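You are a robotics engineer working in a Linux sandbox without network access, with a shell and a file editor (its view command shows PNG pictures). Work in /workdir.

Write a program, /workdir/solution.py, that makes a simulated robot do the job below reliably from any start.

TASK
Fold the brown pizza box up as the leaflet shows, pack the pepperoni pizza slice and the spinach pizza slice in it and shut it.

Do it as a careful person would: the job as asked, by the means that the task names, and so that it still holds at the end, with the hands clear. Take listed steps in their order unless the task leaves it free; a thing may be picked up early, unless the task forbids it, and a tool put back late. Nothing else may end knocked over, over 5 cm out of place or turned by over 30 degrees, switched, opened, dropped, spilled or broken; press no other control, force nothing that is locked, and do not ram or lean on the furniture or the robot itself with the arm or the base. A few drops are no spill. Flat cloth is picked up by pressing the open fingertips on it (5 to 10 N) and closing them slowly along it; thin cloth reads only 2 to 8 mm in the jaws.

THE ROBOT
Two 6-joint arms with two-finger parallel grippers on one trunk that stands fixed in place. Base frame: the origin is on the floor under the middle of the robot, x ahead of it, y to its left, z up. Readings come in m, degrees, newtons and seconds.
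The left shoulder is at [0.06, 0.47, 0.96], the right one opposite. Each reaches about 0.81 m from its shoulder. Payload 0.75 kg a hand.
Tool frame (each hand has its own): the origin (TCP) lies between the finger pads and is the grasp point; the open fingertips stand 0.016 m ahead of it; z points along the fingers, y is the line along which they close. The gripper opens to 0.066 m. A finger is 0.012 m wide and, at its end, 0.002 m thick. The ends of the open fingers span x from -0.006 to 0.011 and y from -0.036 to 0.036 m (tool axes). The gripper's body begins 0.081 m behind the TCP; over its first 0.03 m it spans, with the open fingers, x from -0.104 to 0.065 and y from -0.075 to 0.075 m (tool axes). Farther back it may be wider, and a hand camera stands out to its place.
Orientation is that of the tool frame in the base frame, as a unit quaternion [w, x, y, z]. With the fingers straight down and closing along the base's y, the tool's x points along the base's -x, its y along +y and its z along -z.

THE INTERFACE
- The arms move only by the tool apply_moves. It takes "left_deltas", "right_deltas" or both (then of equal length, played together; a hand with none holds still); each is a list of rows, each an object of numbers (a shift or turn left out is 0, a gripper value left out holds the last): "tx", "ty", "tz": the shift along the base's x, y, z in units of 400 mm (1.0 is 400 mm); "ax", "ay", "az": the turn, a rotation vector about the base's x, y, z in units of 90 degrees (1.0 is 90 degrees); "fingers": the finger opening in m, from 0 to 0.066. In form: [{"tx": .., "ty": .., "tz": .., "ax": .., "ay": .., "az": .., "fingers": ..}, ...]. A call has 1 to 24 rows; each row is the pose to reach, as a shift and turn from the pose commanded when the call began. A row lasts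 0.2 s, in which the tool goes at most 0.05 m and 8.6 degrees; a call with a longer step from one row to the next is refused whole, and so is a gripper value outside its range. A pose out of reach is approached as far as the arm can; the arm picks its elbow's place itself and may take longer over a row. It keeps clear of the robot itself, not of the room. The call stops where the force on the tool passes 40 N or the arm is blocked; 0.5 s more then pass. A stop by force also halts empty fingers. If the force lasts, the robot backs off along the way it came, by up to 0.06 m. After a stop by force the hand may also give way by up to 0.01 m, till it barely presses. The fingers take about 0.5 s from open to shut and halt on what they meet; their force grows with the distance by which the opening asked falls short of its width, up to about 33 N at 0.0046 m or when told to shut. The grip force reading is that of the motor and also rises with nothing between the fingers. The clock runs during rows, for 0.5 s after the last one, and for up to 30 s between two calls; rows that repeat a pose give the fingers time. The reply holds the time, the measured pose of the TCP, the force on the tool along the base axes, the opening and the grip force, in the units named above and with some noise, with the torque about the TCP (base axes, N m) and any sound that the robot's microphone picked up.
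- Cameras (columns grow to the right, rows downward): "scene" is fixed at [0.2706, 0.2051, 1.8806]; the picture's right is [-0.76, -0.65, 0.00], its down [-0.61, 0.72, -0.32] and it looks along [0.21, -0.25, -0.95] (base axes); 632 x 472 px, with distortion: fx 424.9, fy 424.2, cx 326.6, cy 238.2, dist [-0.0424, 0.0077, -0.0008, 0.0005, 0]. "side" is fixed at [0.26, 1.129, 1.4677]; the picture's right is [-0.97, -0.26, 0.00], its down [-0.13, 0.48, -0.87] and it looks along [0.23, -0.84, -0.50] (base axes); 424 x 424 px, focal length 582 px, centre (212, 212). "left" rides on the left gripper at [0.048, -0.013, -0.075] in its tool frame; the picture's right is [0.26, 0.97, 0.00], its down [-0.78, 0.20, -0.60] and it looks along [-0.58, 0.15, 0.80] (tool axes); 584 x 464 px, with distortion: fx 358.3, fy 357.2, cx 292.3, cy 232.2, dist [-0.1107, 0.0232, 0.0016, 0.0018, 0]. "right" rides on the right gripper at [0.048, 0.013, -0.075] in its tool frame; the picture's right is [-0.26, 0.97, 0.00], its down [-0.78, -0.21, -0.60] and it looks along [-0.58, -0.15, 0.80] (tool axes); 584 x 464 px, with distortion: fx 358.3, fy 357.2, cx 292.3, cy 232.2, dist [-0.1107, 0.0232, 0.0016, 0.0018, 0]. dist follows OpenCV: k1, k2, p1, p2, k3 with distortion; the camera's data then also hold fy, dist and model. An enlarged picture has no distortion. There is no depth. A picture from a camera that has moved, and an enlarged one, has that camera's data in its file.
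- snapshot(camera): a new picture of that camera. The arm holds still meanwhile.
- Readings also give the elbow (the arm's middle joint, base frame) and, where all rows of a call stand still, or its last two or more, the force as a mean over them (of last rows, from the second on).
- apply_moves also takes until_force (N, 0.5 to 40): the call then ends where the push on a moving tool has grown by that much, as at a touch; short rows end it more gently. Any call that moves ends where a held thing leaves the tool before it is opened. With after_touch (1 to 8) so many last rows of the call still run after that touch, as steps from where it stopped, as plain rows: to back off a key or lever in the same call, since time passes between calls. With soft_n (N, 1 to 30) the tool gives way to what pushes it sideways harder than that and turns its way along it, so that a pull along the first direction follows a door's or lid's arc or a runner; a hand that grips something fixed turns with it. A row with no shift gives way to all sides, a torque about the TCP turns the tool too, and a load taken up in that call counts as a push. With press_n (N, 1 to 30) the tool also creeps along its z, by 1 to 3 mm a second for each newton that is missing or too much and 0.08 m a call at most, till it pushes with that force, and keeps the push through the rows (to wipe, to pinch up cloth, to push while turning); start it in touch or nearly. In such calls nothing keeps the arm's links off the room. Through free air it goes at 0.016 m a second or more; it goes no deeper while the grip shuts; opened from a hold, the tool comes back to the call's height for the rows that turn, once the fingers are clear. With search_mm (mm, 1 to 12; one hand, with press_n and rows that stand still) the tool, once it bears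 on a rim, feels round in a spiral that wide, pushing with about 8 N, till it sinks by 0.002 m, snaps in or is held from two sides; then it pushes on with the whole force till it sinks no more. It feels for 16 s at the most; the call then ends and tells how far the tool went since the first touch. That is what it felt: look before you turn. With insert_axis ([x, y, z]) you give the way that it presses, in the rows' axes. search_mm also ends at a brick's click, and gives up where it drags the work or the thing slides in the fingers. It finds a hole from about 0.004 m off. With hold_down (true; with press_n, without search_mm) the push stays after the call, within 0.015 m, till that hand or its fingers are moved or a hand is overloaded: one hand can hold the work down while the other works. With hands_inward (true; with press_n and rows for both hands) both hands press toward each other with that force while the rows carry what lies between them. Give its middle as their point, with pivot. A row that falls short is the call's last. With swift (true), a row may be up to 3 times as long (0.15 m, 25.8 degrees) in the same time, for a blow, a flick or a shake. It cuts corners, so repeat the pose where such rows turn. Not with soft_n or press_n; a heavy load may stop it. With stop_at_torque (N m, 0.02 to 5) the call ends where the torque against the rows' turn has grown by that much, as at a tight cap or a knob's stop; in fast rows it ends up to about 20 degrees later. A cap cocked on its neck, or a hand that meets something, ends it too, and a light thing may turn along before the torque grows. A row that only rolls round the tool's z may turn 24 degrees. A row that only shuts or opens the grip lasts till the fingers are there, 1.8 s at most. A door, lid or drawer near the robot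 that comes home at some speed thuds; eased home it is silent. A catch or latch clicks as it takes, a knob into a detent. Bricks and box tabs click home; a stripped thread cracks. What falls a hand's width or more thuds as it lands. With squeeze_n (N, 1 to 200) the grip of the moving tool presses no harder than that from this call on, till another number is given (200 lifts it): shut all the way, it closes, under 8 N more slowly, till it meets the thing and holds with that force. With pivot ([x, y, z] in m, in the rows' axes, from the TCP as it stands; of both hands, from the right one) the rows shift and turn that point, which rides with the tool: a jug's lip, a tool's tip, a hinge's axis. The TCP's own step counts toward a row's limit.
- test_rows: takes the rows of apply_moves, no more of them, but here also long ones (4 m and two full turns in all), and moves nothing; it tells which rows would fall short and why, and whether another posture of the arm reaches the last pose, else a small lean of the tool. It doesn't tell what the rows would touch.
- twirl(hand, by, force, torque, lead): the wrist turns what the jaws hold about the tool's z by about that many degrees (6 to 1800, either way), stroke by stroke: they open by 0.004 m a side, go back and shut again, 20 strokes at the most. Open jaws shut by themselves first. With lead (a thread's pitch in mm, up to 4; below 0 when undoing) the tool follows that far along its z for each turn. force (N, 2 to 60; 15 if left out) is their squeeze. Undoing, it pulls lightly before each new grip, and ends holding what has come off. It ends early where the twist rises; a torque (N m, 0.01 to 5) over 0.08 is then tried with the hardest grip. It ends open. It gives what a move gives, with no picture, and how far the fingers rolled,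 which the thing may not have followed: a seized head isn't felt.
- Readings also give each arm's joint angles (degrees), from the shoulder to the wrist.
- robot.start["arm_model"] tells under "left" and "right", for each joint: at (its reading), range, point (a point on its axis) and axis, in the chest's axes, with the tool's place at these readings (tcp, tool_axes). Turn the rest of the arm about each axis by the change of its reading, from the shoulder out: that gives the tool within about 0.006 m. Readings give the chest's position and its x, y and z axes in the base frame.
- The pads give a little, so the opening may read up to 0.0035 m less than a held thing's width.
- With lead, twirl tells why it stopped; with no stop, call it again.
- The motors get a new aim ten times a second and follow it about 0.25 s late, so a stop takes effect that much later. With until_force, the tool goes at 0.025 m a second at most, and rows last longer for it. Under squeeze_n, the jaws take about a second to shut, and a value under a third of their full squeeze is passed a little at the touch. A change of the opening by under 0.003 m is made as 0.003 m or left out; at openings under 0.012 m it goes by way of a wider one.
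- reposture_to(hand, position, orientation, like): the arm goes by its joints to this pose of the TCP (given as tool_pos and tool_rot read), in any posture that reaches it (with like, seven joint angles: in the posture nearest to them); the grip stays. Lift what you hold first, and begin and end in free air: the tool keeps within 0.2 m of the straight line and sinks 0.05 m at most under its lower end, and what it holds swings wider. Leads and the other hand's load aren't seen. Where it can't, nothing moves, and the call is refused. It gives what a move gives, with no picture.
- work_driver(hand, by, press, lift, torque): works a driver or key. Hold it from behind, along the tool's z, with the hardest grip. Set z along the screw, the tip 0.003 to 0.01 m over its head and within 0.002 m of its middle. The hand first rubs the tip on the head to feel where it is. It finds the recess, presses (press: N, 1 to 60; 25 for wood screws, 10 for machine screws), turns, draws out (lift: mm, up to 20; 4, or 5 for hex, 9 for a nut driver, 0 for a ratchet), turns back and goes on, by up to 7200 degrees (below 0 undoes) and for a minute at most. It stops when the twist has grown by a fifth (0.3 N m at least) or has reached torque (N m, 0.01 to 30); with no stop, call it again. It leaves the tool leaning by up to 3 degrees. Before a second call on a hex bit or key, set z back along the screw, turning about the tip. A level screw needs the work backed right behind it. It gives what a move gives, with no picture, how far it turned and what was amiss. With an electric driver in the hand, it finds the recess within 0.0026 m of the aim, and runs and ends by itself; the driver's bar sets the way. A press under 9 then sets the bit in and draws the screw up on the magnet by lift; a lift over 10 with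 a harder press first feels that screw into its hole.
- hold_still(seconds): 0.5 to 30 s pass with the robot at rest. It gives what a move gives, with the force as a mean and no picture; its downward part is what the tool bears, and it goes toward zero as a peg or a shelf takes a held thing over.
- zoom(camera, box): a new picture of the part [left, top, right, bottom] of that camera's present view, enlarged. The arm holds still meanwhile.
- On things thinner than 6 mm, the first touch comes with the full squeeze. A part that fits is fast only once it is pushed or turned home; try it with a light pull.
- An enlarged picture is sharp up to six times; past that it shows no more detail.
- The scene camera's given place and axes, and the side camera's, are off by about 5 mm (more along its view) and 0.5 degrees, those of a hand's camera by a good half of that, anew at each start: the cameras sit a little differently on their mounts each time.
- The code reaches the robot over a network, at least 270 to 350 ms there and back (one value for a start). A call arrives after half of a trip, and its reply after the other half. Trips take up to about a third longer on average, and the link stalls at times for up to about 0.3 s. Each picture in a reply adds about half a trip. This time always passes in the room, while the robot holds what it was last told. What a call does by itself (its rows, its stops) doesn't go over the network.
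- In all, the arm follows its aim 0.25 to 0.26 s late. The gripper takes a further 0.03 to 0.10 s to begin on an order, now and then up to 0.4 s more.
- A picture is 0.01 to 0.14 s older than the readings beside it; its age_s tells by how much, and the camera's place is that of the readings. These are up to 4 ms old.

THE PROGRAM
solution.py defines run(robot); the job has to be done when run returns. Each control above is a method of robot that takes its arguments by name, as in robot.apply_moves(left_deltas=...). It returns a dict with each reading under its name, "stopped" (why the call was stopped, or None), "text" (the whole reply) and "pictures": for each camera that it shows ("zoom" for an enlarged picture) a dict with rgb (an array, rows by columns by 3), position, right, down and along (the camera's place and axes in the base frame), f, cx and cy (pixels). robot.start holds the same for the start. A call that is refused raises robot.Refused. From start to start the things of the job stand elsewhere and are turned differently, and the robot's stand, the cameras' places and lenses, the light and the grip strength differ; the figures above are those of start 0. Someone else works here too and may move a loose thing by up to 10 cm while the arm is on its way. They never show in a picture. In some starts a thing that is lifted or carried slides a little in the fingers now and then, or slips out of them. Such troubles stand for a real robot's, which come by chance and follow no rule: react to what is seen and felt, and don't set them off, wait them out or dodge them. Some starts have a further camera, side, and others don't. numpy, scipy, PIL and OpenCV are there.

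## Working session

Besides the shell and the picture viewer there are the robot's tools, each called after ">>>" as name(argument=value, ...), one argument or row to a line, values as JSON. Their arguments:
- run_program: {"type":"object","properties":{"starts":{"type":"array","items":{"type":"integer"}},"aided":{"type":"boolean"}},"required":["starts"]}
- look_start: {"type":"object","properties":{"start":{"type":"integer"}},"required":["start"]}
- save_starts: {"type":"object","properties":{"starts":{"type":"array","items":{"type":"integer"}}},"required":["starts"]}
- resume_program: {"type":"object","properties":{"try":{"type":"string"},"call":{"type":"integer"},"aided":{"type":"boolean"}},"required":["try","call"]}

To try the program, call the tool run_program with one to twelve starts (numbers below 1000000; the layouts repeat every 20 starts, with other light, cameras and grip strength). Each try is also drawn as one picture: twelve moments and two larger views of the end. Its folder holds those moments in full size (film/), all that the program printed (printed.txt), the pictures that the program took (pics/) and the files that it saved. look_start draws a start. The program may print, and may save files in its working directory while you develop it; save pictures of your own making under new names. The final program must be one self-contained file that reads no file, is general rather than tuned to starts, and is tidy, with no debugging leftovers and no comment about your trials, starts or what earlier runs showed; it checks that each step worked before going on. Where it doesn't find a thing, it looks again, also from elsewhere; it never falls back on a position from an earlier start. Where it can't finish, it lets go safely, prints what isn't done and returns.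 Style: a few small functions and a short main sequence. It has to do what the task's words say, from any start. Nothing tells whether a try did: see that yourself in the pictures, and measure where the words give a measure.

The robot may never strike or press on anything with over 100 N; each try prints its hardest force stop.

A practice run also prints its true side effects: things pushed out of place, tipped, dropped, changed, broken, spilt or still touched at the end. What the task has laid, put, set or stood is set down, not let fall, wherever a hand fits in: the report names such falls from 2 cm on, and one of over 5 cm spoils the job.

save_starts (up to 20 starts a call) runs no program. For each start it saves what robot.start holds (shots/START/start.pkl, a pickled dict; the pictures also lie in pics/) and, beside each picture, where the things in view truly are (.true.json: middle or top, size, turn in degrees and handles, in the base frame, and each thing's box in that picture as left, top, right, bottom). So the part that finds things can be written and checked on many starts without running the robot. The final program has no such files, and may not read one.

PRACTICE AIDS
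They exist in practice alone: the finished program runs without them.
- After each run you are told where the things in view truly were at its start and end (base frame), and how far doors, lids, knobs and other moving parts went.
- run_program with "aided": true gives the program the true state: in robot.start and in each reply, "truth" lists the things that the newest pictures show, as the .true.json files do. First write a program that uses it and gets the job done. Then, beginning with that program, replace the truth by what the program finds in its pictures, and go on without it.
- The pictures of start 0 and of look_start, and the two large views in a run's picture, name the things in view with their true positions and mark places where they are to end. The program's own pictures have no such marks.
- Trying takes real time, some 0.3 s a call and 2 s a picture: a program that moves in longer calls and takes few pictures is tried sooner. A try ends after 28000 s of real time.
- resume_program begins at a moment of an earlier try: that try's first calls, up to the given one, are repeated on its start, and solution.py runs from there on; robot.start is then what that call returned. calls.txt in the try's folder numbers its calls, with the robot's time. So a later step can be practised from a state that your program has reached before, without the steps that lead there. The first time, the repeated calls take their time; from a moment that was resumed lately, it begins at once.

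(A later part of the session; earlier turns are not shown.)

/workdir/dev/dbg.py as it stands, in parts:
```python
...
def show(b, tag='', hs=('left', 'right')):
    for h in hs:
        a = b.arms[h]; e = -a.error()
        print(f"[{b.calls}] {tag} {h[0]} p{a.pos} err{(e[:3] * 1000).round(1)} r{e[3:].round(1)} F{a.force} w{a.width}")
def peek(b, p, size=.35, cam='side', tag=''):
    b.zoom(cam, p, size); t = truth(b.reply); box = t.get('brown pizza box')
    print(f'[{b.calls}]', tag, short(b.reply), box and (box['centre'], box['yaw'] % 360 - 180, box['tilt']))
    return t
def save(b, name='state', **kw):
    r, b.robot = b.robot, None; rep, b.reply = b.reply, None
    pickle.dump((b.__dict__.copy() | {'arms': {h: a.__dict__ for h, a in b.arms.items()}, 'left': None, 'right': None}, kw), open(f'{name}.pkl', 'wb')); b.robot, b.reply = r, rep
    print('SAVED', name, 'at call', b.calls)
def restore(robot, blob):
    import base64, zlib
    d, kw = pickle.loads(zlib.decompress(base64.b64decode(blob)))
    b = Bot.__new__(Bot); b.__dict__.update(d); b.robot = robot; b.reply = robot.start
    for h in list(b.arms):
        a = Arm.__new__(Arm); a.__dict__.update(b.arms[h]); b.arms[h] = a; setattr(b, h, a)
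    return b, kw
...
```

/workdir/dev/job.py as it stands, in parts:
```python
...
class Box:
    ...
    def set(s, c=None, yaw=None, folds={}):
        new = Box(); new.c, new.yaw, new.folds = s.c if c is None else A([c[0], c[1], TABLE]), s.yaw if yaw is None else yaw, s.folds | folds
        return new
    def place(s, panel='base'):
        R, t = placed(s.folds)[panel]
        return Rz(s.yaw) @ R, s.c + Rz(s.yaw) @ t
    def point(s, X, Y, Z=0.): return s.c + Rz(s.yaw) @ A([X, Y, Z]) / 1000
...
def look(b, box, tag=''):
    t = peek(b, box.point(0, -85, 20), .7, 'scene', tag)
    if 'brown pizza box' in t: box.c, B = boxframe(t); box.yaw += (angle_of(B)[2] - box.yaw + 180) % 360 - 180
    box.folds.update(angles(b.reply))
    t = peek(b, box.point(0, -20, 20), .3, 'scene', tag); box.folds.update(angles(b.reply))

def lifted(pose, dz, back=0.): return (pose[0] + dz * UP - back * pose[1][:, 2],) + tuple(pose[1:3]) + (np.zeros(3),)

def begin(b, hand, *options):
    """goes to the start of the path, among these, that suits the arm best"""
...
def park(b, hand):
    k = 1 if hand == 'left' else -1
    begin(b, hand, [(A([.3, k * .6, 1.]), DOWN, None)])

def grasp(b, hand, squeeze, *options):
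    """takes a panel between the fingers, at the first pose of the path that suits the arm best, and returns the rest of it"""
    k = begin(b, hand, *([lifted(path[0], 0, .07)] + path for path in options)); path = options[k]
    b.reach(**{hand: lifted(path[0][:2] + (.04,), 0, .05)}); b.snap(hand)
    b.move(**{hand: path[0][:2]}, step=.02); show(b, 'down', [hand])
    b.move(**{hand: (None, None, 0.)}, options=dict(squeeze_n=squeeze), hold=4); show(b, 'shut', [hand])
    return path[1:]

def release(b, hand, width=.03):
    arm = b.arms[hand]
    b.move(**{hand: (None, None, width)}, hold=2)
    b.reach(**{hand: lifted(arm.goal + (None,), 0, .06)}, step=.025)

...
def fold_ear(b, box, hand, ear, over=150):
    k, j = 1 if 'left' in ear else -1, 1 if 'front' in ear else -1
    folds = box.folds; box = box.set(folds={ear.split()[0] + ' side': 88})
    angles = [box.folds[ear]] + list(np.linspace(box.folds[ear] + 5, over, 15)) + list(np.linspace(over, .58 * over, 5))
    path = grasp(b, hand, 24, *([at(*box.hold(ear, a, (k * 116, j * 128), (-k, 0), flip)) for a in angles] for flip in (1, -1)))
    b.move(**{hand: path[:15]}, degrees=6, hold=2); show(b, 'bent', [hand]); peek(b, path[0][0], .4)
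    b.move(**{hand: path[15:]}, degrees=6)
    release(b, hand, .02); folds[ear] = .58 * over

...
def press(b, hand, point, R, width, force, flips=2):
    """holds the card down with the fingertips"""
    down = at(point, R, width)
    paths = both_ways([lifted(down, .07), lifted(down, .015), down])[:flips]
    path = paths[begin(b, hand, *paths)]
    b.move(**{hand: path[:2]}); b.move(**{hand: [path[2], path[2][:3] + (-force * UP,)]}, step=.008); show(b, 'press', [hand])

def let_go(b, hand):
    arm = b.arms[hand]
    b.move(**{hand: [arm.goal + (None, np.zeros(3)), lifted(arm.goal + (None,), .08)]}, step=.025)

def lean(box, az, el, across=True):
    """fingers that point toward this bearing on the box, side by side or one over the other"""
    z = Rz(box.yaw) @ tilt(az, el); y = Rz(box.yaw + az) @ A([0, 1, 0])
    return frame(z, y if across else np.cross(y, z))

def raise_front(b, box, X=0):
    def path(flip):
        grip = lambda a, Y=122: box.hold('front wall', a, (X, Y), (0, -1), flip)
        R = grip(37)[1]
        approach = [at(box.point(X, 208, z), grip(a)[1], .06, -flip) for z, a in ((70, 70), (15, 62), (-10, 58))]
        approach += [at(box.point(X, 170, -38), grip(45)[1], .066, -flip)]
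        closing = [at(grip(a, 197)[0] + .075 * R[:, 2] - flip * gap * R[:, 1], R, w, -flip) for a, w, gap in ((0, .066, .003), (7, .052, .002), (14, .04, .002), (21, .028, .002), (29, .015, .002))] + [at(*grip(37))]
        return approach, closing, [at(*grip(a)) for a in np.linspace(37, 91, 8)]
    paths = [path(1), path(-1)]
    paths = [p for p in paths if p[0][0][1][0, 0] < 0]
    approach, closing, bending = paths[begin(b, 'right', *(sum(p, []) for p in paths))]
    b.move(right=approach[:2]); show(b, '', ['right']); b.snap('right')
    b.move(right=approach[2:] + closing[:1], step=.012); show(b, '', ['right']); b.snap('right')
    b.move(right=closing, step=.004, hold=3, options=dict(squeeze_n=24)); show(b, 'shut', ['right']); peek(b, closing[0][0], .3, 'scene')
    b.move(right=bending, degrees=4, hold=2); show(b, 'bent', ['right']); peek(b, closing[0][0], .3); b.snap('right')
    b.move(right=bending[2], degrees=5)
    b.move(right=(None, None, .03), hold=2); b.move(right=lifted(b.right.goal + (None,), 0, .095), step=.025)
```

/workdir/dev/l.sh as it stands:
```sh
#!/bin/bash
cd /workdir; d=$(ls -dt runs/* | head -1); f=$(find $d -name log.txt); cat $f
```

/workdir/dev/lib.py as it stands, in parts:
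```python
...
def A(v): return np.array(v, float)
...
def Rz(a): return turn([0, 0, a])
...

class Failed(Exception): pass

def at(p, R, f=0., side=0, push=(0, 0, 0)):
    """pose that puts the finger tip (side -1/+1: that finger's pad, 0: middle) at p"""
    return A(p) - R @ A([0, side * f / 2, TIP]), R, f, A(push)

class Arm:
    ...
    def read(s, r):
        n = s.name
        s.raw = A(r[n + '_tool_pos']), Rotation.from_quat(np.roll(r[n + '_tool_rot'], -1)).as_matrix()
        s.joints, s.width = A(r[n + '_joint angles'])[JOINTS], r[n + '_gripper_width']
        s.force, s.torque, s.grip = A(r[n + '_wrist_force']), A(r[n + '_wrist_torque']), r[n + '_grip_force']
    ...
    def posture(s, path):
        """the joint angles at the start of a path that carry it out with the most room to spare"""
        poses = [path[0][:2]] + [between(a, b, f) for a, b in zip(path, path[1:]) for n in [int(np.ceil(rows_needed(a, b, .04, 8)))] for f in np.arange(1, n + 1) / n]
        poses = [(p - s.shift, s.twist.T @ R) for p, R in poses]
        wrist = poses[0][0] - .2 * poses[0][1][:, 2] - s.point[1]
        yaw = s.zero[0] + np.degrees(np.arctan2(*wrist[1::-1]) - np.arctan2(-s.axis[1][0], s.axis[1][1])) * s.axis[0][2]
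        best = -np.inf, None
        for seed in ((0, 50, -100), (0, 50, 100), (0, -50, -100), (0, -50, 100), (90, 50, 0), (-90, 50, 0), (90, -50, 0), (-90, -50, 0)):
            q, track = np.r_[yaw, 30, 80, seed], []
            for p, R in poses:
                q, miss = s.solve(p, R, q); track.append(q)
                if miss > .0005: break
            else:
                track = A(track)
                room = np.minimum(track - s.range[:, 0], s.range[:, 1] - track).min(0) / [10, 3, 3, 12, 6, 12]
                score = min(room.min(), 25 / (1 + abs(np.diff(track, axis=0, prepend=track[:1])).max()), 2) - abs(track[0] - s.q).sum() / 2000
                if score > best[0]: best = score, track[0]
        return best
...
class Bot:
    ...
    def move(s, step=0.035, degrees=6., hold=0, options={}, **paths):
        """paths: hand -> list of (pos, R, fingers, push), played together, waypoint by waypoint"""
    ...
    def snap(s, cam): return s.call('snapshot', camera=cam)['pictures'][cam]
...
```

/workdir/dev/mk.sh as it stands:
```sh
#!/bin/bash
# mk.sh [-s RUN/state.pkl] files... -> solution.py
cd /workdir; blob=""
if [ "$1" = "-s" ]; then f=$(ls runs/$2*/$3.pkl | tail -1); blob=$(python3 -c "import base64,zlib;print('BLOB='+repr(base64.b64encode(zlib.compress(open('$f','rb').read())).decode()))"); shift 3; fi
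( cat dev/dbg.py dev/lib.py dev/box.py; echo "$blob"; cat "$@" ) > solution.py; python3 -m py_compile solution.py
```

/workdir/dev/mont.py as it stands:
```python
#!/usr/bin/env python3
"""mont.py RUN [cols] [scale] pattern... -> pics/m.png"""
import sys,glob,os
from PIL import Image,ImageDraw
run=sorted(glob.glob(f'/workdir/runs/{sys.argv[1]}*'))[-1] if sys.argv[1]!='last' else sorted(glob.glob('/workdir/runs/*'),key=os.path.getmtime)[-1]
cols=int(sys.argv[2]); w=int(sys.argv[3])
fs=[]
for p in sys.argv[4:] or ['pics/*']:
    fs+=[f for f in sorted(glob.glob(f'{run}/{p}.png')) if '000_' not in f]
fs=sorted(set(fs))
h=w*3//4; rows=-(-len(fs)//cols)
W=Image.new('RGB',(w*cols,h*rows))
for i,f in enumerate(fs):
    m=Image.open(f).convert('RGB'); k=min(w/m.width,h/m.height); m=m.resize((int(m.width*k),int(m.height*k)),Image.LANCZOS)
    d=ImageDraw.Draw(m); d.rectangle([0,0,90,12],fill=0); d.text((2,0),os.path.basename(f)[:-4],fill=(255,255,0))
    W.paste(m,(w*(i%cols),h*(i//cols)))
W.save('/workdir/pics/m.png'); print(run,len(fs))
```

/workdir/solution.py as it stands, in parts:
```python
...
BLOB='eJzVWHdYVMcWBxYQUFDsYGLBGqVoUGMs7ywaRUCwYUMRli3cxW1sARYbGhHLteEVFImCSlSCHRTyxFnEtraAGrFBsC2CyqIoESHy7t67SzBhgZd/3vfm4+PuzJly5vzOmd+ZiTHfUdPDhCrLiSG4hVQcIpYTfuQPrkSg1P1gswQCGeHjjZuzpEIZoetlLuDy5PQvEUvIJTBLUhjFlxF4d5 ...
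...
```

```bash
cd /workdir; dev/l.sh; python3 dev/mont.py last 5 320 'pics/1[4-9]*'
```

```text
[77] press r p[ 0.3661 -0.0347  0.7599] err[-0.6  1.7  2.8] r[ 0.5 -0.   0.3] F[-2.3 -2.5 10.9] w0.0
[81] down l p[0.54   0.1423 0.7804] err[-0.2 -0.4 -1.6] r[ 0.1  0.3 -0.1] F[-0.4 -0.9  3.6] w0.0401
[82] shut l p[0.5405 0.1433 0.7788] err[ 0.3  0.6 -3.2] r[0.2 0.2 0.1] F[ 7.9 -5.3  0.3] w0.0021
[84] bent l p[0.4962 0.1067 0.7802] err[ 5.2 10.6 -2.3] r[ 0.7  0.6 -1.5] F[-14.5  17.1   1.8] w0.0034
[85]  lbe=-0.8 ls=70.4 rbe=148.9 rfe=-1.0 rlw=1.0 rs=81.0 ([0.389, 0.091, 0.742], 148.0, 0)
[93] down l p[0.3845 0.2468 0.7821] err[-1.2 -0.2  0.1] r[-0.1  0.3 -0.1] F[ 1.4 -0.8  3.2] w0.0401
[94] shut l p[0.385  0.2489 0.7805] err[-0.7  1.9 -1.5] r[ 0.3  0.1 -0.4] F[ 0.8 -0.3  3. ] w0.0019
[96] bent l p[0.3639 0.1874 0.7819] err[ 3.7  3.1 -0.6] r[ 0.1 -0.1  2.7] F[ 8.9 -7.6 -6.1] w0.0029
[97]  lbe=149.6 ls=82.9 rbe=82.3 rfe=-1.0 rs=73.3 ([0.391, 0.091, 0.742], 147.0, 0)
[104]  lbe=83.0 ls=69.9 rbe=82.3 rfe=-1.0 rs=73.3 ([0.391, 0.091, 0.742], 147.0, 0)
[105]  lbe=83.0 ls=69.9 rbe=82.3 rfe=-1.0 rs=73.3 ([0.391, 0.091, 0.742], 147.0, 0)
[110] down r p[ 0.3999 -0.0669  0.7821] err[0.2 0.4 0.1] r[ 0.1  0.  -0. ] F[1.1 1.3 3. ] w0.0399
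[111] shut r p[ 0.3972 -0.0664  0.7799] err[-2.5  0.9 -2.1] r[0.2 0.2 0.1] F[-0.4  0.7  2.7] w0.0019
[113] bent r p[ 0.4227 -0.0027  0.7832] err[0.5 0.9 0.7] r[-0.2 -0.   0.5] F[-13.  -15.2   2.6] w0.0021
[114]  bw=0.7 fw=0.9 lbe=82.9 ls=69.8 rbe=82.2 rfe=135.4 rlw=0.9 rs=89.6 ([0.435, 0.099, 0.743], 130.0, 1)
[118]  fw=0.9 lbe=82.8 ls=69.8 rbe=82.2 rfe=70.2 rlw=0.9 rs=74.7 ([0.433, 0.098, 0.742], 129.0, 0)
[119]  fw=0.9 lbe=82.8 ls=69.8 rbe=82.2 rfe=70.2 rlw=0.9 rs=74.7 ([0.433, 0.098, 0.742], 129.0, 0)
posture right 0 -inf
/workdir/runs/025_start12 3
```

View /workdir/pics/m.png

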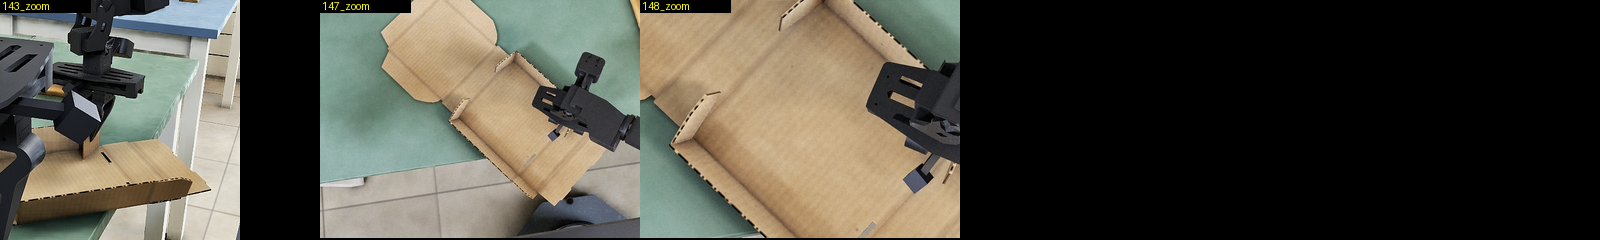

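```bash
cd /workdir; sed -i 's/(k \* 116, j \* 128)/(k * 118, j * 130)/' dev/job.py; cat > dev/e15.py <<'E'
def run(robot):
    b,k=restore(robot,BLOB); box=Box(); box.__dict__=k['box']
    press(b,'right',box.point(-50,110,3),lean(box,-90,62),0.,5)
    fold_ear(b,box,'left','right back ear',152)
    fold_ear(b,box,'left','left back ear',152); let_go(b,'right')
    press(b,'left',box.point(0,-230,3),lean(box,90,75),0.,5)
    fold_ear(b,box,'right','right front ear',152)
    fold_ear(b,box,'right','left front ear',152); let_go(b,'left'); look(b,box); save(b,'s6',box=box.__dict__)
    raise_front(b,box); park(b,'right'); look(b,box); save(b,'s7',box=box.__dict__)
E
dev/mk.sh -s 023 s4 dev/flat.py dev/job.py dev/e15.py; dev/mock.py q
```

```text
posture right 1 0.91
posture right 0 0.59
mock ok
```

>>> resume_program(
  try="023_start12",
  call=74,
  aided=true,
)

```text
start 12: the program ran to its end; ended at 273 s after 76 calls; force stops 1, the hardest at 49 N; side effects: none; picture: runs/026_start12/film.png
truly, at the start (base frame, m): brown pizza box middle [0.466, 0.235, 0.741], turned -179.0 degrees; pepperoni pizza slice middle [0.537, -0.281, 0.763], turned -80.0 degrees; brown pizza box inside top [0.466, 0.233, 0.743], turned -179.0 degrees; spinach pizza slice middle [0.672, -0.264, 0.763], turned -87.0 degrees; brown pizza box right back ear middle [0.354, 0.111, 0.741], turned to 0.0 degrees (shut 90.0, open 0.0); brown pizza box right side middle [0.35, 0.232, 0.741], turned to 0.0 degrees (shut 90.0, open 0.0); brown pizza box back wall middle [0.469, 0.114, 0.741], turned to -0.0 degrees (shut 90.0, open 0.0); brown pizza box right lid wing middle [0.366, -0.008, 0.741], turned to 0.0 degrees (shut 90.0, open 0.0); brown pizza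 box lid middle [0.472, -0.002, 0.741], turned to 0.0 degrees (shut 90.0, open 0.0); brown pizza box right front ear middle [0.347, 0.354, 0.741], turned to -0.0 degrees (shut 90.0, open 0.0); brown pizza box left back ear middle [0.584, 0.117, 0.741], turned to 0.0 degrees (shut 90.0, open 0.0); brown pizza box front wall middle [0.463, 0.355, 0.741], turned to -0.0 degrees (shut 90.0, open 0.0); brown pizza box left side middle [0.582, 0.237, 0.741], turned to 0.0 degrees (shut 90.0, open 0.0); brown pizza box wall top middle [0.462, 0.383, 0.741], turned to -0.0 degrees (shut 90.0, open 0.0); brown pizza box left lid wing middle [0.578, -0.002, 0.741], turned to 0.0 degrees (shut 90.0, open 0.0); brown pizza box lid flap middle [0.475, -0.113, 0.741], turned to 0.0 degrees (shut 90.0, open 0.0)
truly, at the end (base frame, m): brown pizza box middle [0.397, 0.096, 0.741], turned -33.0 degrees; pepperoni pizza slice middle [0.537, -0.281, 0.763], turned -80.0 degrees; brown pizza box inside top [0.398, 0.097, 0.743], turned -33.0 degrees; spinach pizza slice middle [0.672, -0.264, 0.763], turned -87.0 degrees; brown pizza box lid middle [0.526, 0.294, 0.742], turned to -0.0 degrees (shut 90.0, open 0.0); brown pizza box right lid wing middle [0.617, 0.239, 0.742], turned to 0.9 degrees (shut 90.0, open 0.0); brown pizza box back wall middle [0.463, 0.197, 0.742], turned to 0.0 degrees (shut 90.0, open 0.0); brown pizza box left lid wing middle [0.439, 0.354, 0.742], turned to 0.8 degrees (shut 90.0, open 0.0); brown pizza box lid flap middle [0.587, 0.387, 0.742], turned to 0.1 degrees (shut 90.0, open 0.0); brown pizza box right back ear middle [0.511, 0.137, 0.772], turned to 81.6 degrees (shut 90.0, open 0.0); brown pizza box left back ear middle [0.379, 0.251, 0.764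], turned to -0.7 degrees (shut 90.0, open 0.0); brown pizza box right side middle [0.48, 0.042, 0.765], turned to 73.2 degrees (shut 90.0, open 0.0); brown pizza box left side middle [0.314, 0.15, 0.764], turned to 69.8 degrees (shut 90.0, open 0.0); brown pizza box right front ear middle [0.403, -0.025, 0.773], turned to 81.2 degrees (shut 90.0, open 0.0); brown pizza box left front ear middle [0.283, 0.054, 0.774], turned to 82.8 degrees (shut 90.0, open 0.0); brown pizza box front wall middle [0.335, 0.001, 0.759], turned to 44.8 degrees (shut 90.0, open 0.0)
truly, parts that move: brown pizza box right back ear turns from 90 (shut) to 0 (open) degrees: 0 at the start, -1.4 to 150.9 on the way, 81.6 at the end; brown pizza box right side turns from 90 (shut) to 0 (open) degrees: 0 at the start, 0 to 88 on the way, 73.2 at the end; brown pizza box back wall turns from 90 (shut) to 0 (open) degrees: -0 at the start, -1.7 to 2.1 on the way, 0 at the end; brown pizza box right lid wing turns from 90 (shut) to 0 (open) degrees: 0 at the start, 0 to 1 on the way, 0.9 at the end; brown pizza box lid turns from 90 (shut) to 0 (open) degrees: 0 at the start, -0.3 to 1.4 on the way, -0 at the end; brown pizza box right front ear turns from 90 (shut) to 0 (open) degrees: -0 at the start, -1.1 to 150.2 on the way, 81.2 at the end; brown pizza box left back ear turns from 90 (shut) to 0 (open) degrees: 0 at the start, -0.8 to 0 on the way, -0.7 at the end; brown pizza box front wall turns from 90 (shut) to 0 (open) degrees: -0 at the start, -0 to 87.9 on the way, 44.8 at the end
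```

```bash
cd /workdir; dev/l.sh; python3 dev/mont.py last 5 320 'pics/1[4-9]*'
```

```text
[77] press r p[ 0.3666 -0.0349  0.76  ] err[-0.1  1.5  2.9] r[ 0.3 -0.1  0.3] F[-4.9 -7.2 13.5] w0.0
[81] down l p[0.5417 0.1439 0.783 ] err[ 0.3 -0.4 -0.9] r[ 0.1 -0.1 -0.1] F[ 3.4 -2.1  2.7] w0.0401
[82] shut l p[0.5421 0.1441 0.7838] err[ 0.7 -0.2 -0.1] r[-0.2 -0.  -0.2] F[16.  -9.5 -0.5] w0.0021
[84] bent l p[0.4948 0.1077 0.7843] err[ 6.8 10.5 -0.3] r[ 0.2 -0.1  0.3] F[-14.8  16.8   2.8] w0.0021
[85]  lbe=-0.8 ls=70.5 rbe=150.9 rfe=-1.0 rlw=1.0 rs=86.1 ([0.389, 0.092, 0.741], 148.0, 0)
TEXT 93 ['stopped in row 3 (left hand): the force on the tool passed its limit at 49 N (the readings are from after the stop); the commanded pose is now the measured one']
STOP 93 stopped in row 3 (left hand): the force on the tool passed its limit at 49 N (the readings are from after the stop); the commanded pose is now the measured one
[93] down l p[0.3877 0.2478 0.8012] err[-0. -0. -0.] r[-0. -0. -0.] F[-0.8  0.4  5.1] w0.0405
[94] shut l p[0.3883 0.2472 0.8039] err[ 0.6 -0.6  2.7] r[-0.3 -0.2  0. ] F[-2.2  1.  -2.9] w0.0
[96] bent l p[0.3667 0.1809 0.7893] err[ 4.4 -1.1  4.7] r[ 0.1  0.6 -0.2] F[ 7.5 -7.3 -4.6] w0.0
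[97]  lbe=-0.8 ls=70.5 rbe=82.0 rfe=-1.0 rs=73.2 wt=0.6 ([0.39, 0.093, 0.741], 148.0, 0)
[105] press l p[0.5216 0.283  0.7596] err[-0.4 -0.1  1.1] r[-0.2  0.1 -0.1] F[ 0.5 -0.1 15.2] w0.0
[110] down r p[ 0.3963 -0.0724  0.7829] err[ 0.3 -1.2 -1.1] r[-0.2  0.3 -0.1] F[0.8 0.5 3.8] w0.0399
[111] shut r p[ 0.3969 -0.0725  0.7825] err[ 0.9 -1.3 -1.5] r[-0.   0.1 -0.4] F[7.  6.7 0.4] w0.0019
[113] bent r p[ 0.4176 -0.0003  0.7844] err[-2.   3.7 -0.2] r[ 0.3 -0.3  1.2] F[0.9 0.4 0.4] w0.0021
[114]  bw=-1.7 lbe=-0.7 l=1.4 rbe=81.9 rfe=150.2 rlw=0.9 rs=86.4 wt=0.6 ([0.39, 0.092, 0.742], 147.0, 0)
posture right 1 0.91
[122] down r p[0.2401 0.0328 0.7828] err[-1.1 -0.4 -1.2] r[0.  0.  0.2] F[-0.8  1.3  3.4] w0.0399
[123] shut r p[0.2386 0.0345 0.7825] err[-2.6  1.3 -1.5] r[-0.3  0.1  0.2] F[-0.3  0.6  4.1] w0.0019
[125] bent r p[0.2862 0.0814 0.7838] err[-7.7  0.7 -0.8] r[-0.9  0.5  0.6] F[ -7.6 -15.4   4. ] w0.0021
[126]  lbe=-0.7 lfe=153.0 ls=86.3 rbe=81.9 rlw=0.9 wt=0.6 ([0.39, 0.093, 0.741], 147.0, 0)
[131]  lfe=82.9 ls=70.7 rbe=81.9 rfe=81.2 rlw=0.9 wt=0.6 ([0.39, 0.094, 0.742], 147.0, 0)
[132]  lfe=82.9 ls=70.7 rbe=81.9 rfe=81.2 rlw=0.9 wt=0.6 ([0.39, 0.094, 0.742], 147.0, 0)
SAVED s6 at call 132
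[135]  r p[ 0.2878 -0.0645  0.7854] err[0.8 0.  2.2] r[ 0.   0.2 -0.1] F[-0.1  0.9  4.1] w0.0601
[137]  r p[ 0.3195 -0.0152  0.7316] err[1.3 1.4 1.6] r[ 0.2 -0.1  0. ] F[-1.5 -4.1  5.4] w0.0659
[139] shut r p[ 0.3207 -0.0115  0.7716] err[1.4 3.2 5.1] r[ 0.7 -0.4 -0.3] F[ 0.3 -1.1 -7.4] w0.0021
[140]  bw=2.1 fw=31.4 iw=1.1 lfe=82.5 ls=70.6 rbe=81.6 rfe=80.8 rlw=0.9 wt=1.1 ([0.394, 0.1, 0.746], 147.0, 2)
[141] bent r p[0.3368 0.0159 0.7845] err[-1.   2.2  1.5] r[ 0.5 -0.1  0.4] F[-5.5 -6.5  3.4] w0.0021
[142]  fw=87.8 iw=1.1 lfe=88.8 llw=0.8 ls=69.8 rfe=88.9 rlw=0.9 rs=73.2 wt=1.1 ([0.401, 0.096, 0.746], 148.0, 3)
[149]  fw=44.8 lbe=-0.7 lfe=82.8 llw=0.8 ls=69.8 rbe=81.6 rfe=81.2 rlw=0.9 rs=73.2 ([0.397, 0.096, 0.741], 147.0, 0)
[150]  fw=44.8 lbe=-0.7 lfe=82.8 llw=0.8 ls=69.8 rbe=81.6 rfe=81.2 rlw=0.9 rs=73.2 ([0.397, 0.096, 0.741], 147.0, 0)
SAVED s7 at call 150
/workdir/runs/026_start12 12
```

View /workdir/pics/m.png

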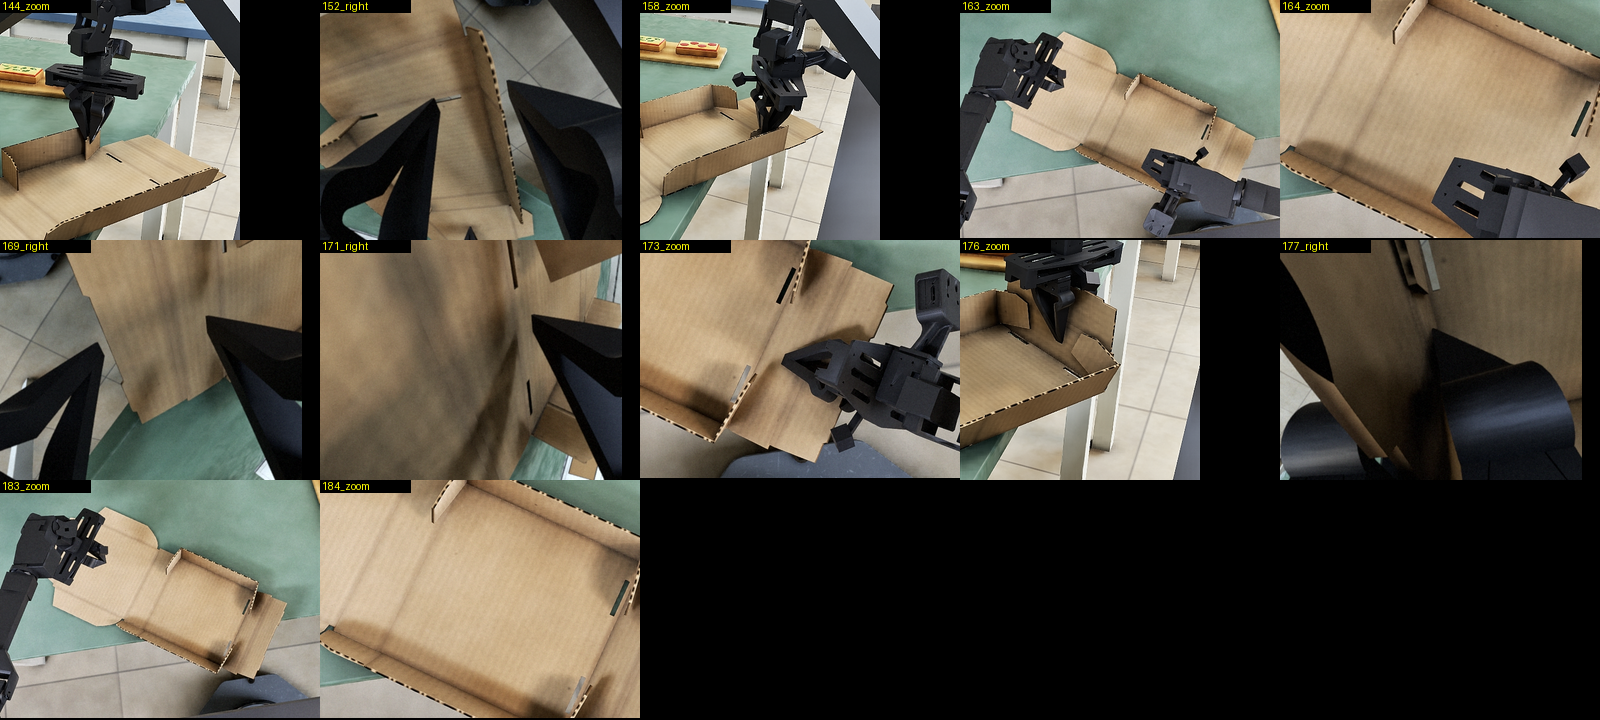

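```bash
cd /workdir
python3 - <<'E'
s=open('dev/lib.py').read()
s=s.replace("class Failed(Exception): pass","""HULL = A([(x, y, z) for z in (-.081, -.111) for x, w in ((.02, .075), (-.02, .075), (-.104, .025)) for y in (w, -w)]
         + [(.062, 0, -.065), (0, .05, 0), (0, -.05, 0), (.035, 0, -.2), (-.035, 0, -.2), (0, .035, -.2), (0, -.035, -.2)])
TRUNK = A([.18, .835])

class Failed(Exception): pass""")
s=s.replace("""        best = -np.inf, None
""","""        best = -np.inf, None
        if min(((p + HULL @ R.T)[:, ::2] - TRUNK).max(1).min() for p, R in poses) < .004: return best
""")
open('dev/lib.py','w').write(s)
s=open('dev/job.py').read()
s=s.replace('''def grasp(b, hand, squeeze, *options):''','''def grasp(b, hand, squeeze, *options, aside=np.zeros(3)):''')
s=s.replace('''    b.reach(**{hand: lifted(path[0][:2] + (.04,), 0, .05)}); b.snap(hand)
    b.move(**{hand: path[0][:2]}, step=.02); show(b, 'down', [hand])''','''    down = path[0][0] + aside, path[0][1], .056
    b.reach(**{hand: lifted(down, 0, .05)}); b.snap(hand)
    if not b.move(**{hand: [down, path[0][:2]]}, step=.02): raise Failed('blocked')
    show(b, 'down', [hand])''')
s=s.replace("for a in angles] for flip in (1, -1)))","for a in angles] for flip in (1, -1)), aside=Rz(box.yaw) @ A([k * .011, 0, 0]))")
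s=s.replace("    paths = [p for p in paths if p[0][0][1][0, 0] < 0]\n","")
s+='''
def roll_over(b, box, X=-20):
    press(b, 'left', box.point(X, -50, 3), lean(box, 90, 72) @ Rz(180), .036, 10, 1)
    def path(flip):
        def pose(point, el, gap):
            return at(point, lean(box, -90, el, False) @ Rz(90 - 90 * flip), gap / 1000, flip * side)
        rising = [pose(box.point(X, 100 + 100 * np.cos(a), 100 * np.sin(a) - 13), 65, 60) for a in np.radians([35, 50, 65, 80, 90])]
        def face(a):
            R, t = box.set(folds={'front wall': 90, 'wall top': min(a, 90), 'inner wall': max(a - 90, 0)}).place('inner wall')
            return t + R @ A([X, 184, -1.5 - 2 * (a < 70)]) / 1000
        return [lifted(rising[0], .05)] + rising, [pose(face(a), el, gap) for a, el, gap in ((20, 65, 60), (40, 65, 60), (60, 65, 60), (75, 65, 57), (90, 65, 52), (105, 67, 47), (120, 70, 42), (135, 75, 35), (150, 80, 27), (165, 86, 18), (180, 90, 10))]
    side = np.sign(lean(box, -90, 65, False)[:, 1] @ Rz(box.yaw) @ A([0, -1, 0]))
    paths = [path(1), path(-1)]
    rising, rolling = paths[begin(b, 'right', *(p + q for p, q in paths))]
    b.move(right=rising[:2]); show(b)
    b.move(right=rising[2:], step=.012); show(b); peek(b, box.point(0, 90, 40), .3)
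    for i in range(0, 11, 2): b.move(right=rolling[i:i + 2], step=.005); show(b, str(i)); peek(b, box.point(0, 90, 40), .3)
    b.move(right=(None, None, 0.), options=dict(squeeze_n=30), hold=4); show(b, 'pinched'); peek(b, box.point(0, 90, 40), .3)
    let_go(b, 'left')
    release(b, 'right', .03)
'''
open('dev/job.py','w').write(s)
E
cat > dev/e16.py <<'E'
def run(robot):
    b,k=restore(robot,BLOB); box=Box(); box.__dict__=k['box']
    press(b,'right',box.point(-40,70,3),lean(box,-90,70),0.,5)
    fold_ear(b,box,'left','left back ear',152); let_go(b,'right'); look(b,box); save(b,'s7',box=box.__dict__)
    roll_over(b,box); park(b,'right'); look(b,box); save(b,'s8',box=box.__dict__)
E
dev/mk.sh -s 026 s7 dev/flat.py dev/job.py dev/e16.py; dev/mock.py q
```

```text
mock ok
```

>>> resume_program(
  try="026_start12",
  call=150,
  aided=true,
)

```text
start 12: the program ran to its end; ended at 348 s after 48 calls; force stops 1, the hardest at 49 N; side effects: none; picture: runs/027_start12/film.png
truly, at the start (base frame, m): brown pizza box middle [0.466, 0.235, 0.741], turned -179.0 degrees; pepperoni pizza slice middle [0.537, -0.281, 0.763], turned -80.0 degrees; brown pizza box inside top [0.466, 0.233, 0.743], turned -179.0 degrees; spinach pizza slice middle [0.672, -0.264, 0.763], turned -87.0 degrees; brown pizza box right back ear middle [0.354, 0.111, 0.741], turned to 0.0 degrees (shut 90.0, open 0.0); brown pizza box right side middle [0.35, 0.232, 0.741], turned to 0.0 degrees (shut 90.0, open 0.0); brown pizza box back wall middle [0.469, 0.114, 0.741], turned to -0.0 degrees (shut 90.0, open 0.0); brown pizza box right lid wing middle [0.366, -0.008, 0.741], turned to 0.0 degrees (shut 90.0, open 0.0); brown pizza box lid middle [0.472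, -0.002, 0.741], turned to 0.0 degrees (shut 90.0, open 0.0); brown pizza box right front ear middle [0.347, 0.354, 0.741], turned to -0.0 degrees (shut 90.0, open 0.0); brown pizza box left back ear middle [0.584, 0.117, 0.741], turned to 0.0 degrees (shut 90.0, open 0.0); brown pizza box front wall middle [0.463, 0.355, 0.741], turned to -0.0 degrees (shut 90.0, open 0.0); brown pizza box left side middle [0.582, 0.237, 0.741], turned to 0.0 degrees (shut 90.0, open 0.0); brown pizza box wall top middle [0.462, 0.383, 0.741], turned to -0.0 degrees (shut 90.0, open 0.0); brown pizza box left lid wing middle [0.578, -0.002, 0.741], turned to 0.0 degrees (shut 90.0, open 0.0); brown pizza box lid flap middle [0.475, -0.113, 0.741], turned to 0.0 degrees (shut 90.0, open 0.0)
truly, at the end (base frame, m): brown pizza box middle [0.398, 0.097, 0.741], turned -33.0 degrees; pepperoni pizza slice middle [0.537, -0.281, 0.763], turned -80.0 degrees; brown pizza box inside top [0.399, 0.098, 0.743], turned -33.0 degrees; spinach pizza slice middle [0.672, -0.264, 0.763], turned -87.0 degrees; brown pizza box right back ear middle [0.511, 0.14, 0.772], turned to 81.5 degrees (shut 90.0, open 0.0); brown pizza box right side middle [0.481, 0.044, 0.765], turned to 74.6 degrees (shut 90.0, open 0.0); brown pizza box back wall middle [0.463, 0.198, 0.742], turned to 0.1 degrees (shut 90.0, open 0.0); brown pizza box left back ear middle [0.388, 0.219, 0.773], turned to 81.4 degrees (shut 90.0, open 0.0); brown pizza box left side middle [0.314, 0.15, 0.764], turned to 70.8 degrees (shut 90.0, open 0.0); brown pizza box right front ear middle [0.402, -0.031, 0.772], turned to 66.4 degrees (shut 90.0, open 0.0); brown pizza box left front ear middle [0.285, 0.054, 0.774], turned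 to 82.7 degrees (shut 90.0, open 0.0); brown pizza box front wall middle [0.335, -0.001, 0.755], turned to 35.3 degrees (shut 90.0, open 0.0); brown pizza box wall top middle [0.323, -0.02, 0.771], turned to -0.5 degrees (shut 90.0, open 0.0); brown pizza box lid middle [0.526, 0.296, 0.742], turned to -0.1 degrees (shut 90.0, open 0.0); brown pizza box inner wall middle [0.311, -0.039, 0.787], turned to -0.2 degrees (shut 90.0, open 0.0); brown pizza box right lid wing middle [0.616, 0.241, 0.742], turned to 0.8 degrees (shut 90.0, open 0.0)
truly, parts that move: brown pizza box right back ear turns from 90 (shut) to 0 (open) degrees: 0 at the start, -1.4 to 150.9 on the way, 81.5 at the end; brown pizza box right side turns from 90 (shut) to 0 (open) degrees: 0 at the start, 0 to 88 on the way, 74.6 at the end; brown pizza box back wall turns from 90 (shut) to 0 (open) degrees: -0 at the start, -1.7 to 2.1 on the way, 0.1 at the end; brown pizza box right lid wing turns from 90 (shut) to 0 (open) degrees: 0 at the start, 0 to 1 on the way, 0.8 at the end; brown pizza box lid turns from 90 (shut) to 0 (open) degrees: 0 at the start, -0.3 to 1.4 on the way, -0.1 at the end; brown pizza box right front ear turns from 90 (shut) to 0 (open) degrees: -0 at the start, -1.1 to 150.2 on the way, 66.4 at the end; brown pizza box left back ear turns from 90 (shut) to 0 (open) degrees: 0 at the start, -0.8 to 150.1 on the way, 81.4 at the end; brown pizza box front wall turns from 90 (shut) to 0 (open) degrees: -0 at the start, -0 to 87.9 on the way, 35.3 at the end
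```

```bash
cd /workdir; dev/l.sh; python3 dev/mont.py last 5 320 'pics/19*' 'pics/2*'
```

```text
[153] press r p[0.3873 0.0141 0.7599] err[-2.1  3.2  1.9] r[ 0.3 -0.2  0.3] F[-2.3 -0.5 13.7] w0.0
[158] down l p[0.3887 0.2555 0.7834] err[-0.8 -0.4 -0.6] r[-0.1  0.2 -0.2] F[-7.6  5.3  1. ] w0.0563
[159] shut l p[0.3905 0.2556 0.7842] err[ 1.  -0.3  0.2] r[ 0.1 -0.1 -0.3] F[-1.2  1.2  0.4] w0.0032
[161] bent l p[0.3704 0.1918 0.785 ] err[3.7 3.3 0.4] r[ 0.  -0.3  1.1] F[ 7.1 -4.6 -4.5] w0.0021
[162]  fw=31.8 iw=1.1 lbe=150.1 lfe=82.8 llw=0.7 ls=86.4 rbe=81.6 rfe=66.9 rs=77.7 wt=1.0 ([0.397, 0.096, 0.742], 147.0, 0)
[167]  fw=34.0 iw=1.1 lbe=81.4 lfe=82.8 llw=0.7 ls=70.8 rbe=81.6 rfe=66.3 rs=74.7 wt=1.0 ([0.396, 0.095, 0.742], 147.0, 0)
[168]  fw=34.0 iw=1.1 lbe=81.4 lfe=82.8 llw=0.7 ls=70.8 rbe=81.6 rfe=66.3 rs=74.7 wt=1.0 ([0.396, 0.095, 0.742], 147.0, 0)
SAVED s7 at call 168
[172] press l p[0.4422 0.1305 0.7589] err[-0.5  0.3  0.7] r[-0.1  0.2  0. ] F[-1.2  1.3 19.9] w0.0365
[175]  l p[0.4427 0.1309 0.7588] err[-0.   0.7  0.6] r[-0.3  0.3  0.2] F[-1.3  0.6 21.4] w0.0365
[175]  r p[ 0.294  -0.0987  0.7864] err[-1.2 -1.8  0.2] r[-0.3 -0.1 -0. ] F[-0.1 -1.4  4.1] w0.0601
[176]  l p[0.4437 0.1322 0.7589] err[1.  2.  0.7] r[-0.3  0.3  0.3] F[-1.   2.4 21.2] w0.0363
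[176]  r p[ 0.3398 -0.027   0.8299] err[0.  1.2 1.1] r[0.3 0.2 0.1] F[-5.2 -7.2  3.1] w0.0601
[177]  fw=35.3 lbe=81.4 lfe=82.7 ls=70.8 rbe=81.6 rfe=66.3 rlw=0.8 rs=74.6 ([0.398, 0.097, 0.741], 147.0, 0)
[178] 0 l p[0.4437 0.1322 0.759 ] err[1.  2.  0.8] r[-0.3  0.3  0.3] F[-1.5  1.6 20.7] w0.0363
[178] 0 r p[ 0.3544 -0.0051  0.8251] err[0.4 1.2 1.2] r[ 0.1 -0.   0.2] F[-6.  -7.9  2.2] w0.0601
[179]  fw=35.3 lbe=81.4 lfe=82.7 ls=70.8 rbe=81.6 rfe=66.3 rlw=0.8 rs=74.6 ([0.398, 0.097, 0.741], 147.0, 0)
[180] 2 l p[0.4437 0.1322 0.759 ] err[1.  2.  0.8] r[-0.3  0.3  0.3] F[-0.9  2.2 22.1] w0.0363
[180] 2 r p[0.3648 0.0095 0.8057] err[1.9 2.1 2. ] r[ 0.3 -0.5  0.3] F[-4.3 -8.8  3.2] w0.0569
[181]  fw=35.3 lbe=81.4 lfe=82.7 ls=70.8 rbe=81.6 rfe=66.3 rlw=0.8 rs=74.6 ([0.398, 0.097, 0.741], 147.0, 0)
[182] 4 l p[0.4437 0.1322 0.759 ] err[1.  2.  0.8] r[-0.3  0.3  0.3] F[-0.8  2.  20.7] w0.0363
[182] 4 r p[0.3666 0.013  0.7893] err[0.6 0.8 1.1] r[ 0.2 -0.2 -0. ] F[-5.9 -8.6  2.4] w0.047
[183]  fw=35.3 lbe=81.4 lfe=82.7 ls=70.8 rbe=81.6 rfe=66.3 rlw=0.8 rs=74.6 ([0.398, 0.097, 0.741], 147.0, 0)
[184] 6 l p[0.4437 0.1321 0.759 ] err[1.  1.9 0.8] r[-0.3  0.3  0.3] F[-1.5  0.7 20.2] w0.0363
[184] 6 r p[0.3656 0.0117 0.7791] err[0.1 0.3 0.6] r[ 0.2 -0.5  0.3] F[-6.8 -8.8  2.7] w0.0351
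[185]  fw=35.3 lbe=81.4 lfe=82.7 ls=70.8 rbe=81.5 rfe=66.3 rlw=0.8 rs=74.6 ([0.398, 0.097, 0.741], 147.0, 0)
[186] 8 l p[0.4438 0.1321 0.759 ] err[1.1 1.9 0.8] r[-0.3  0.3  0.3] F[ 0.   1.2 20.4] w0.0363
[186] 8 r p[0.3645 0.0091 0.7741] err[0.7 0.4 0.3] r[-0.1 -0.4  0.3] F[ -8.3 -11.9   1. ] w0.0176
[187]  fw=35.3 lbe=81.4 lfe=82.7 ls=70.8 rbe=81.5 rfe=66.3 rlw=0.8 rs=74.6 ([0.398, 0.097, 0.741], 147.0, 0)
[188] 10 l p[0.4438 0.1321 0.759 ] err[1.1 1.9 0.8] r[-0.3  0.3  0.3] F[-0.6  2.1 20.6] w0.0363
[188] 10 r p[0.3615 0.0061 0.7733] err[-0.5  0.2  0.3] r[ 0.3 -0.1 -0.1] F[ -9.8 -12.3   3.1] w0.0092
[189]  fw=35.3 lbe=81.4 lfe=82.7 ls=70.8 rbe=81.5 rfe=66.4 rlw=0.8 rs=74.6 ([0.398, 0.097, 0.741], 147.0, 0)
[190] pinched l p[0.4438 0.1321 0.759 ] err[1.1 1.9 0.8] r[-0.3  0.3  0.3] F[-0.9  1.4 20.4] w0.0363
[190] pinched r p[0.3618 0.0063 0.7731] err[-0.2  0.4  0.1] r[ 0.3 -0.1 -0.1] F[-5.3 -8.4  2.2] w0.0
[191]  fw=35.3 lbe=81.4 lfe=82.7 ls=70.8 rbe=81.5 rfe=66.4 rlw=0.8 rs=74.6 ([0.398, 0.097, 0.741], 147.0, 0)
[197]  fw=35.3 lbe=81.4 lfe=82.7 ls=70.8 rbe=81.5 rfe=66.4 rlw=0.8 rs=74.6 ([0.398, 0.097, 0.741], 147.0, 0)
[198]  fw=35.3 lbe=81.4 lfe=82.7 ls=70.8 rbe=81.5 rfe=66.4 rlw=0.8 rs=74.6 ([0.398, 0.097, 0.741], 147.0, 0)
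SAVED s8 at call 198
/workdir/runs/027_start12 14
```

View /workdir/pics/m.png

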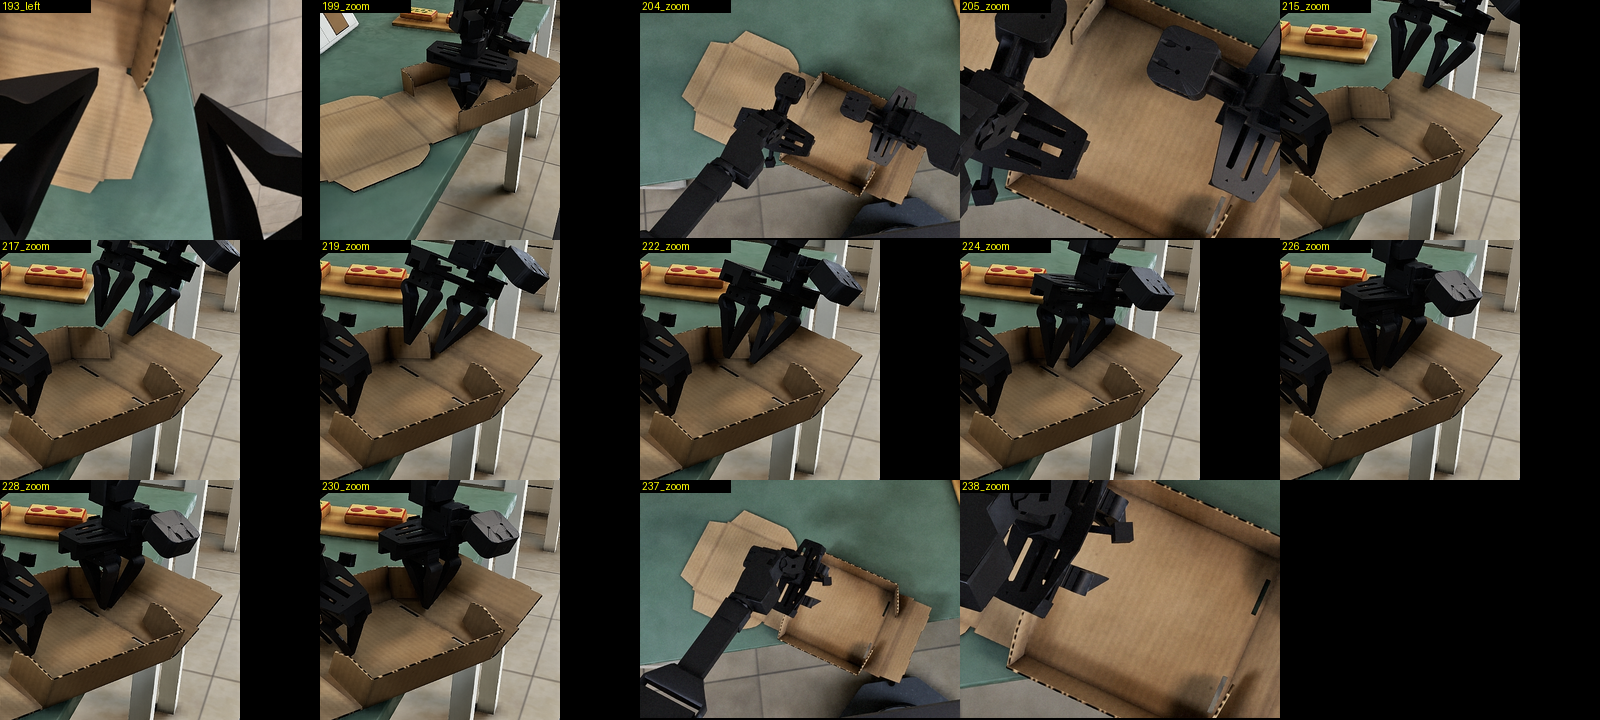

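```bash
cd /workdir; python3 - <<'E'
s=open('dev/job.py').read()
s=s.replace("rising = [pose(box.point(X, 100 + 100 * np.cos(a), 100 * np.sin(a) - 13), 65, 60) for a in np.radians([35, 50, 65, 80, 90])]",
"rising = [pose(box.point(X, 208, 32), 65, 60)] + [pose(box.point(X, 98 + 100 * np.cos(a), 100 * np.sin(a) - 22), 65, 60) for a in np.radians([35, 50, 65, 80, 90])]")
s=s.replace("[lifted(rising[0], .05)] + rising","[lifted(rising[0], .07)] + rising")
s=s.replace("b.move(right=rising[:2]); show(b)\n    b.move(right=rising[2:], step=.012); show(b);","b.move(right=rising[:2]); b.snap('right')\n    b.move(right=rising[2:4], step=.012); peek(b, box.point(0, 90, 40), .3); b.move(right=rising[4:], step=.012); show(b);")
s=s.replace("show(b, str(i)); peek","show(b, str(i), ['right']); peek")
open('dev/job.py','w').write(s)
E
cat > dev/e16.py <<'E'
def run(robot):
    b,k=restore(robot,BLOB); box=Box(); box.__dict__=k['box']
    roll_over(b,box); park(b,'right'); park(b,'left'); look(b,box); save(b,'s8',box=box.__dict__)
E
dev/mk.sh -s 027 s7 dev/flat.py dev/job.py dev/e16.py; dev/mock.py q
```

```text
NEAR SLAB right [ 0.281  -0.1188  0.7738] 2
NEAR SLAB right [ 0.2861 -0.111   0.7749] 3
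NEAR SLAB right [ 0.2995 -0.0903  0.7836] 11
mock ok
```

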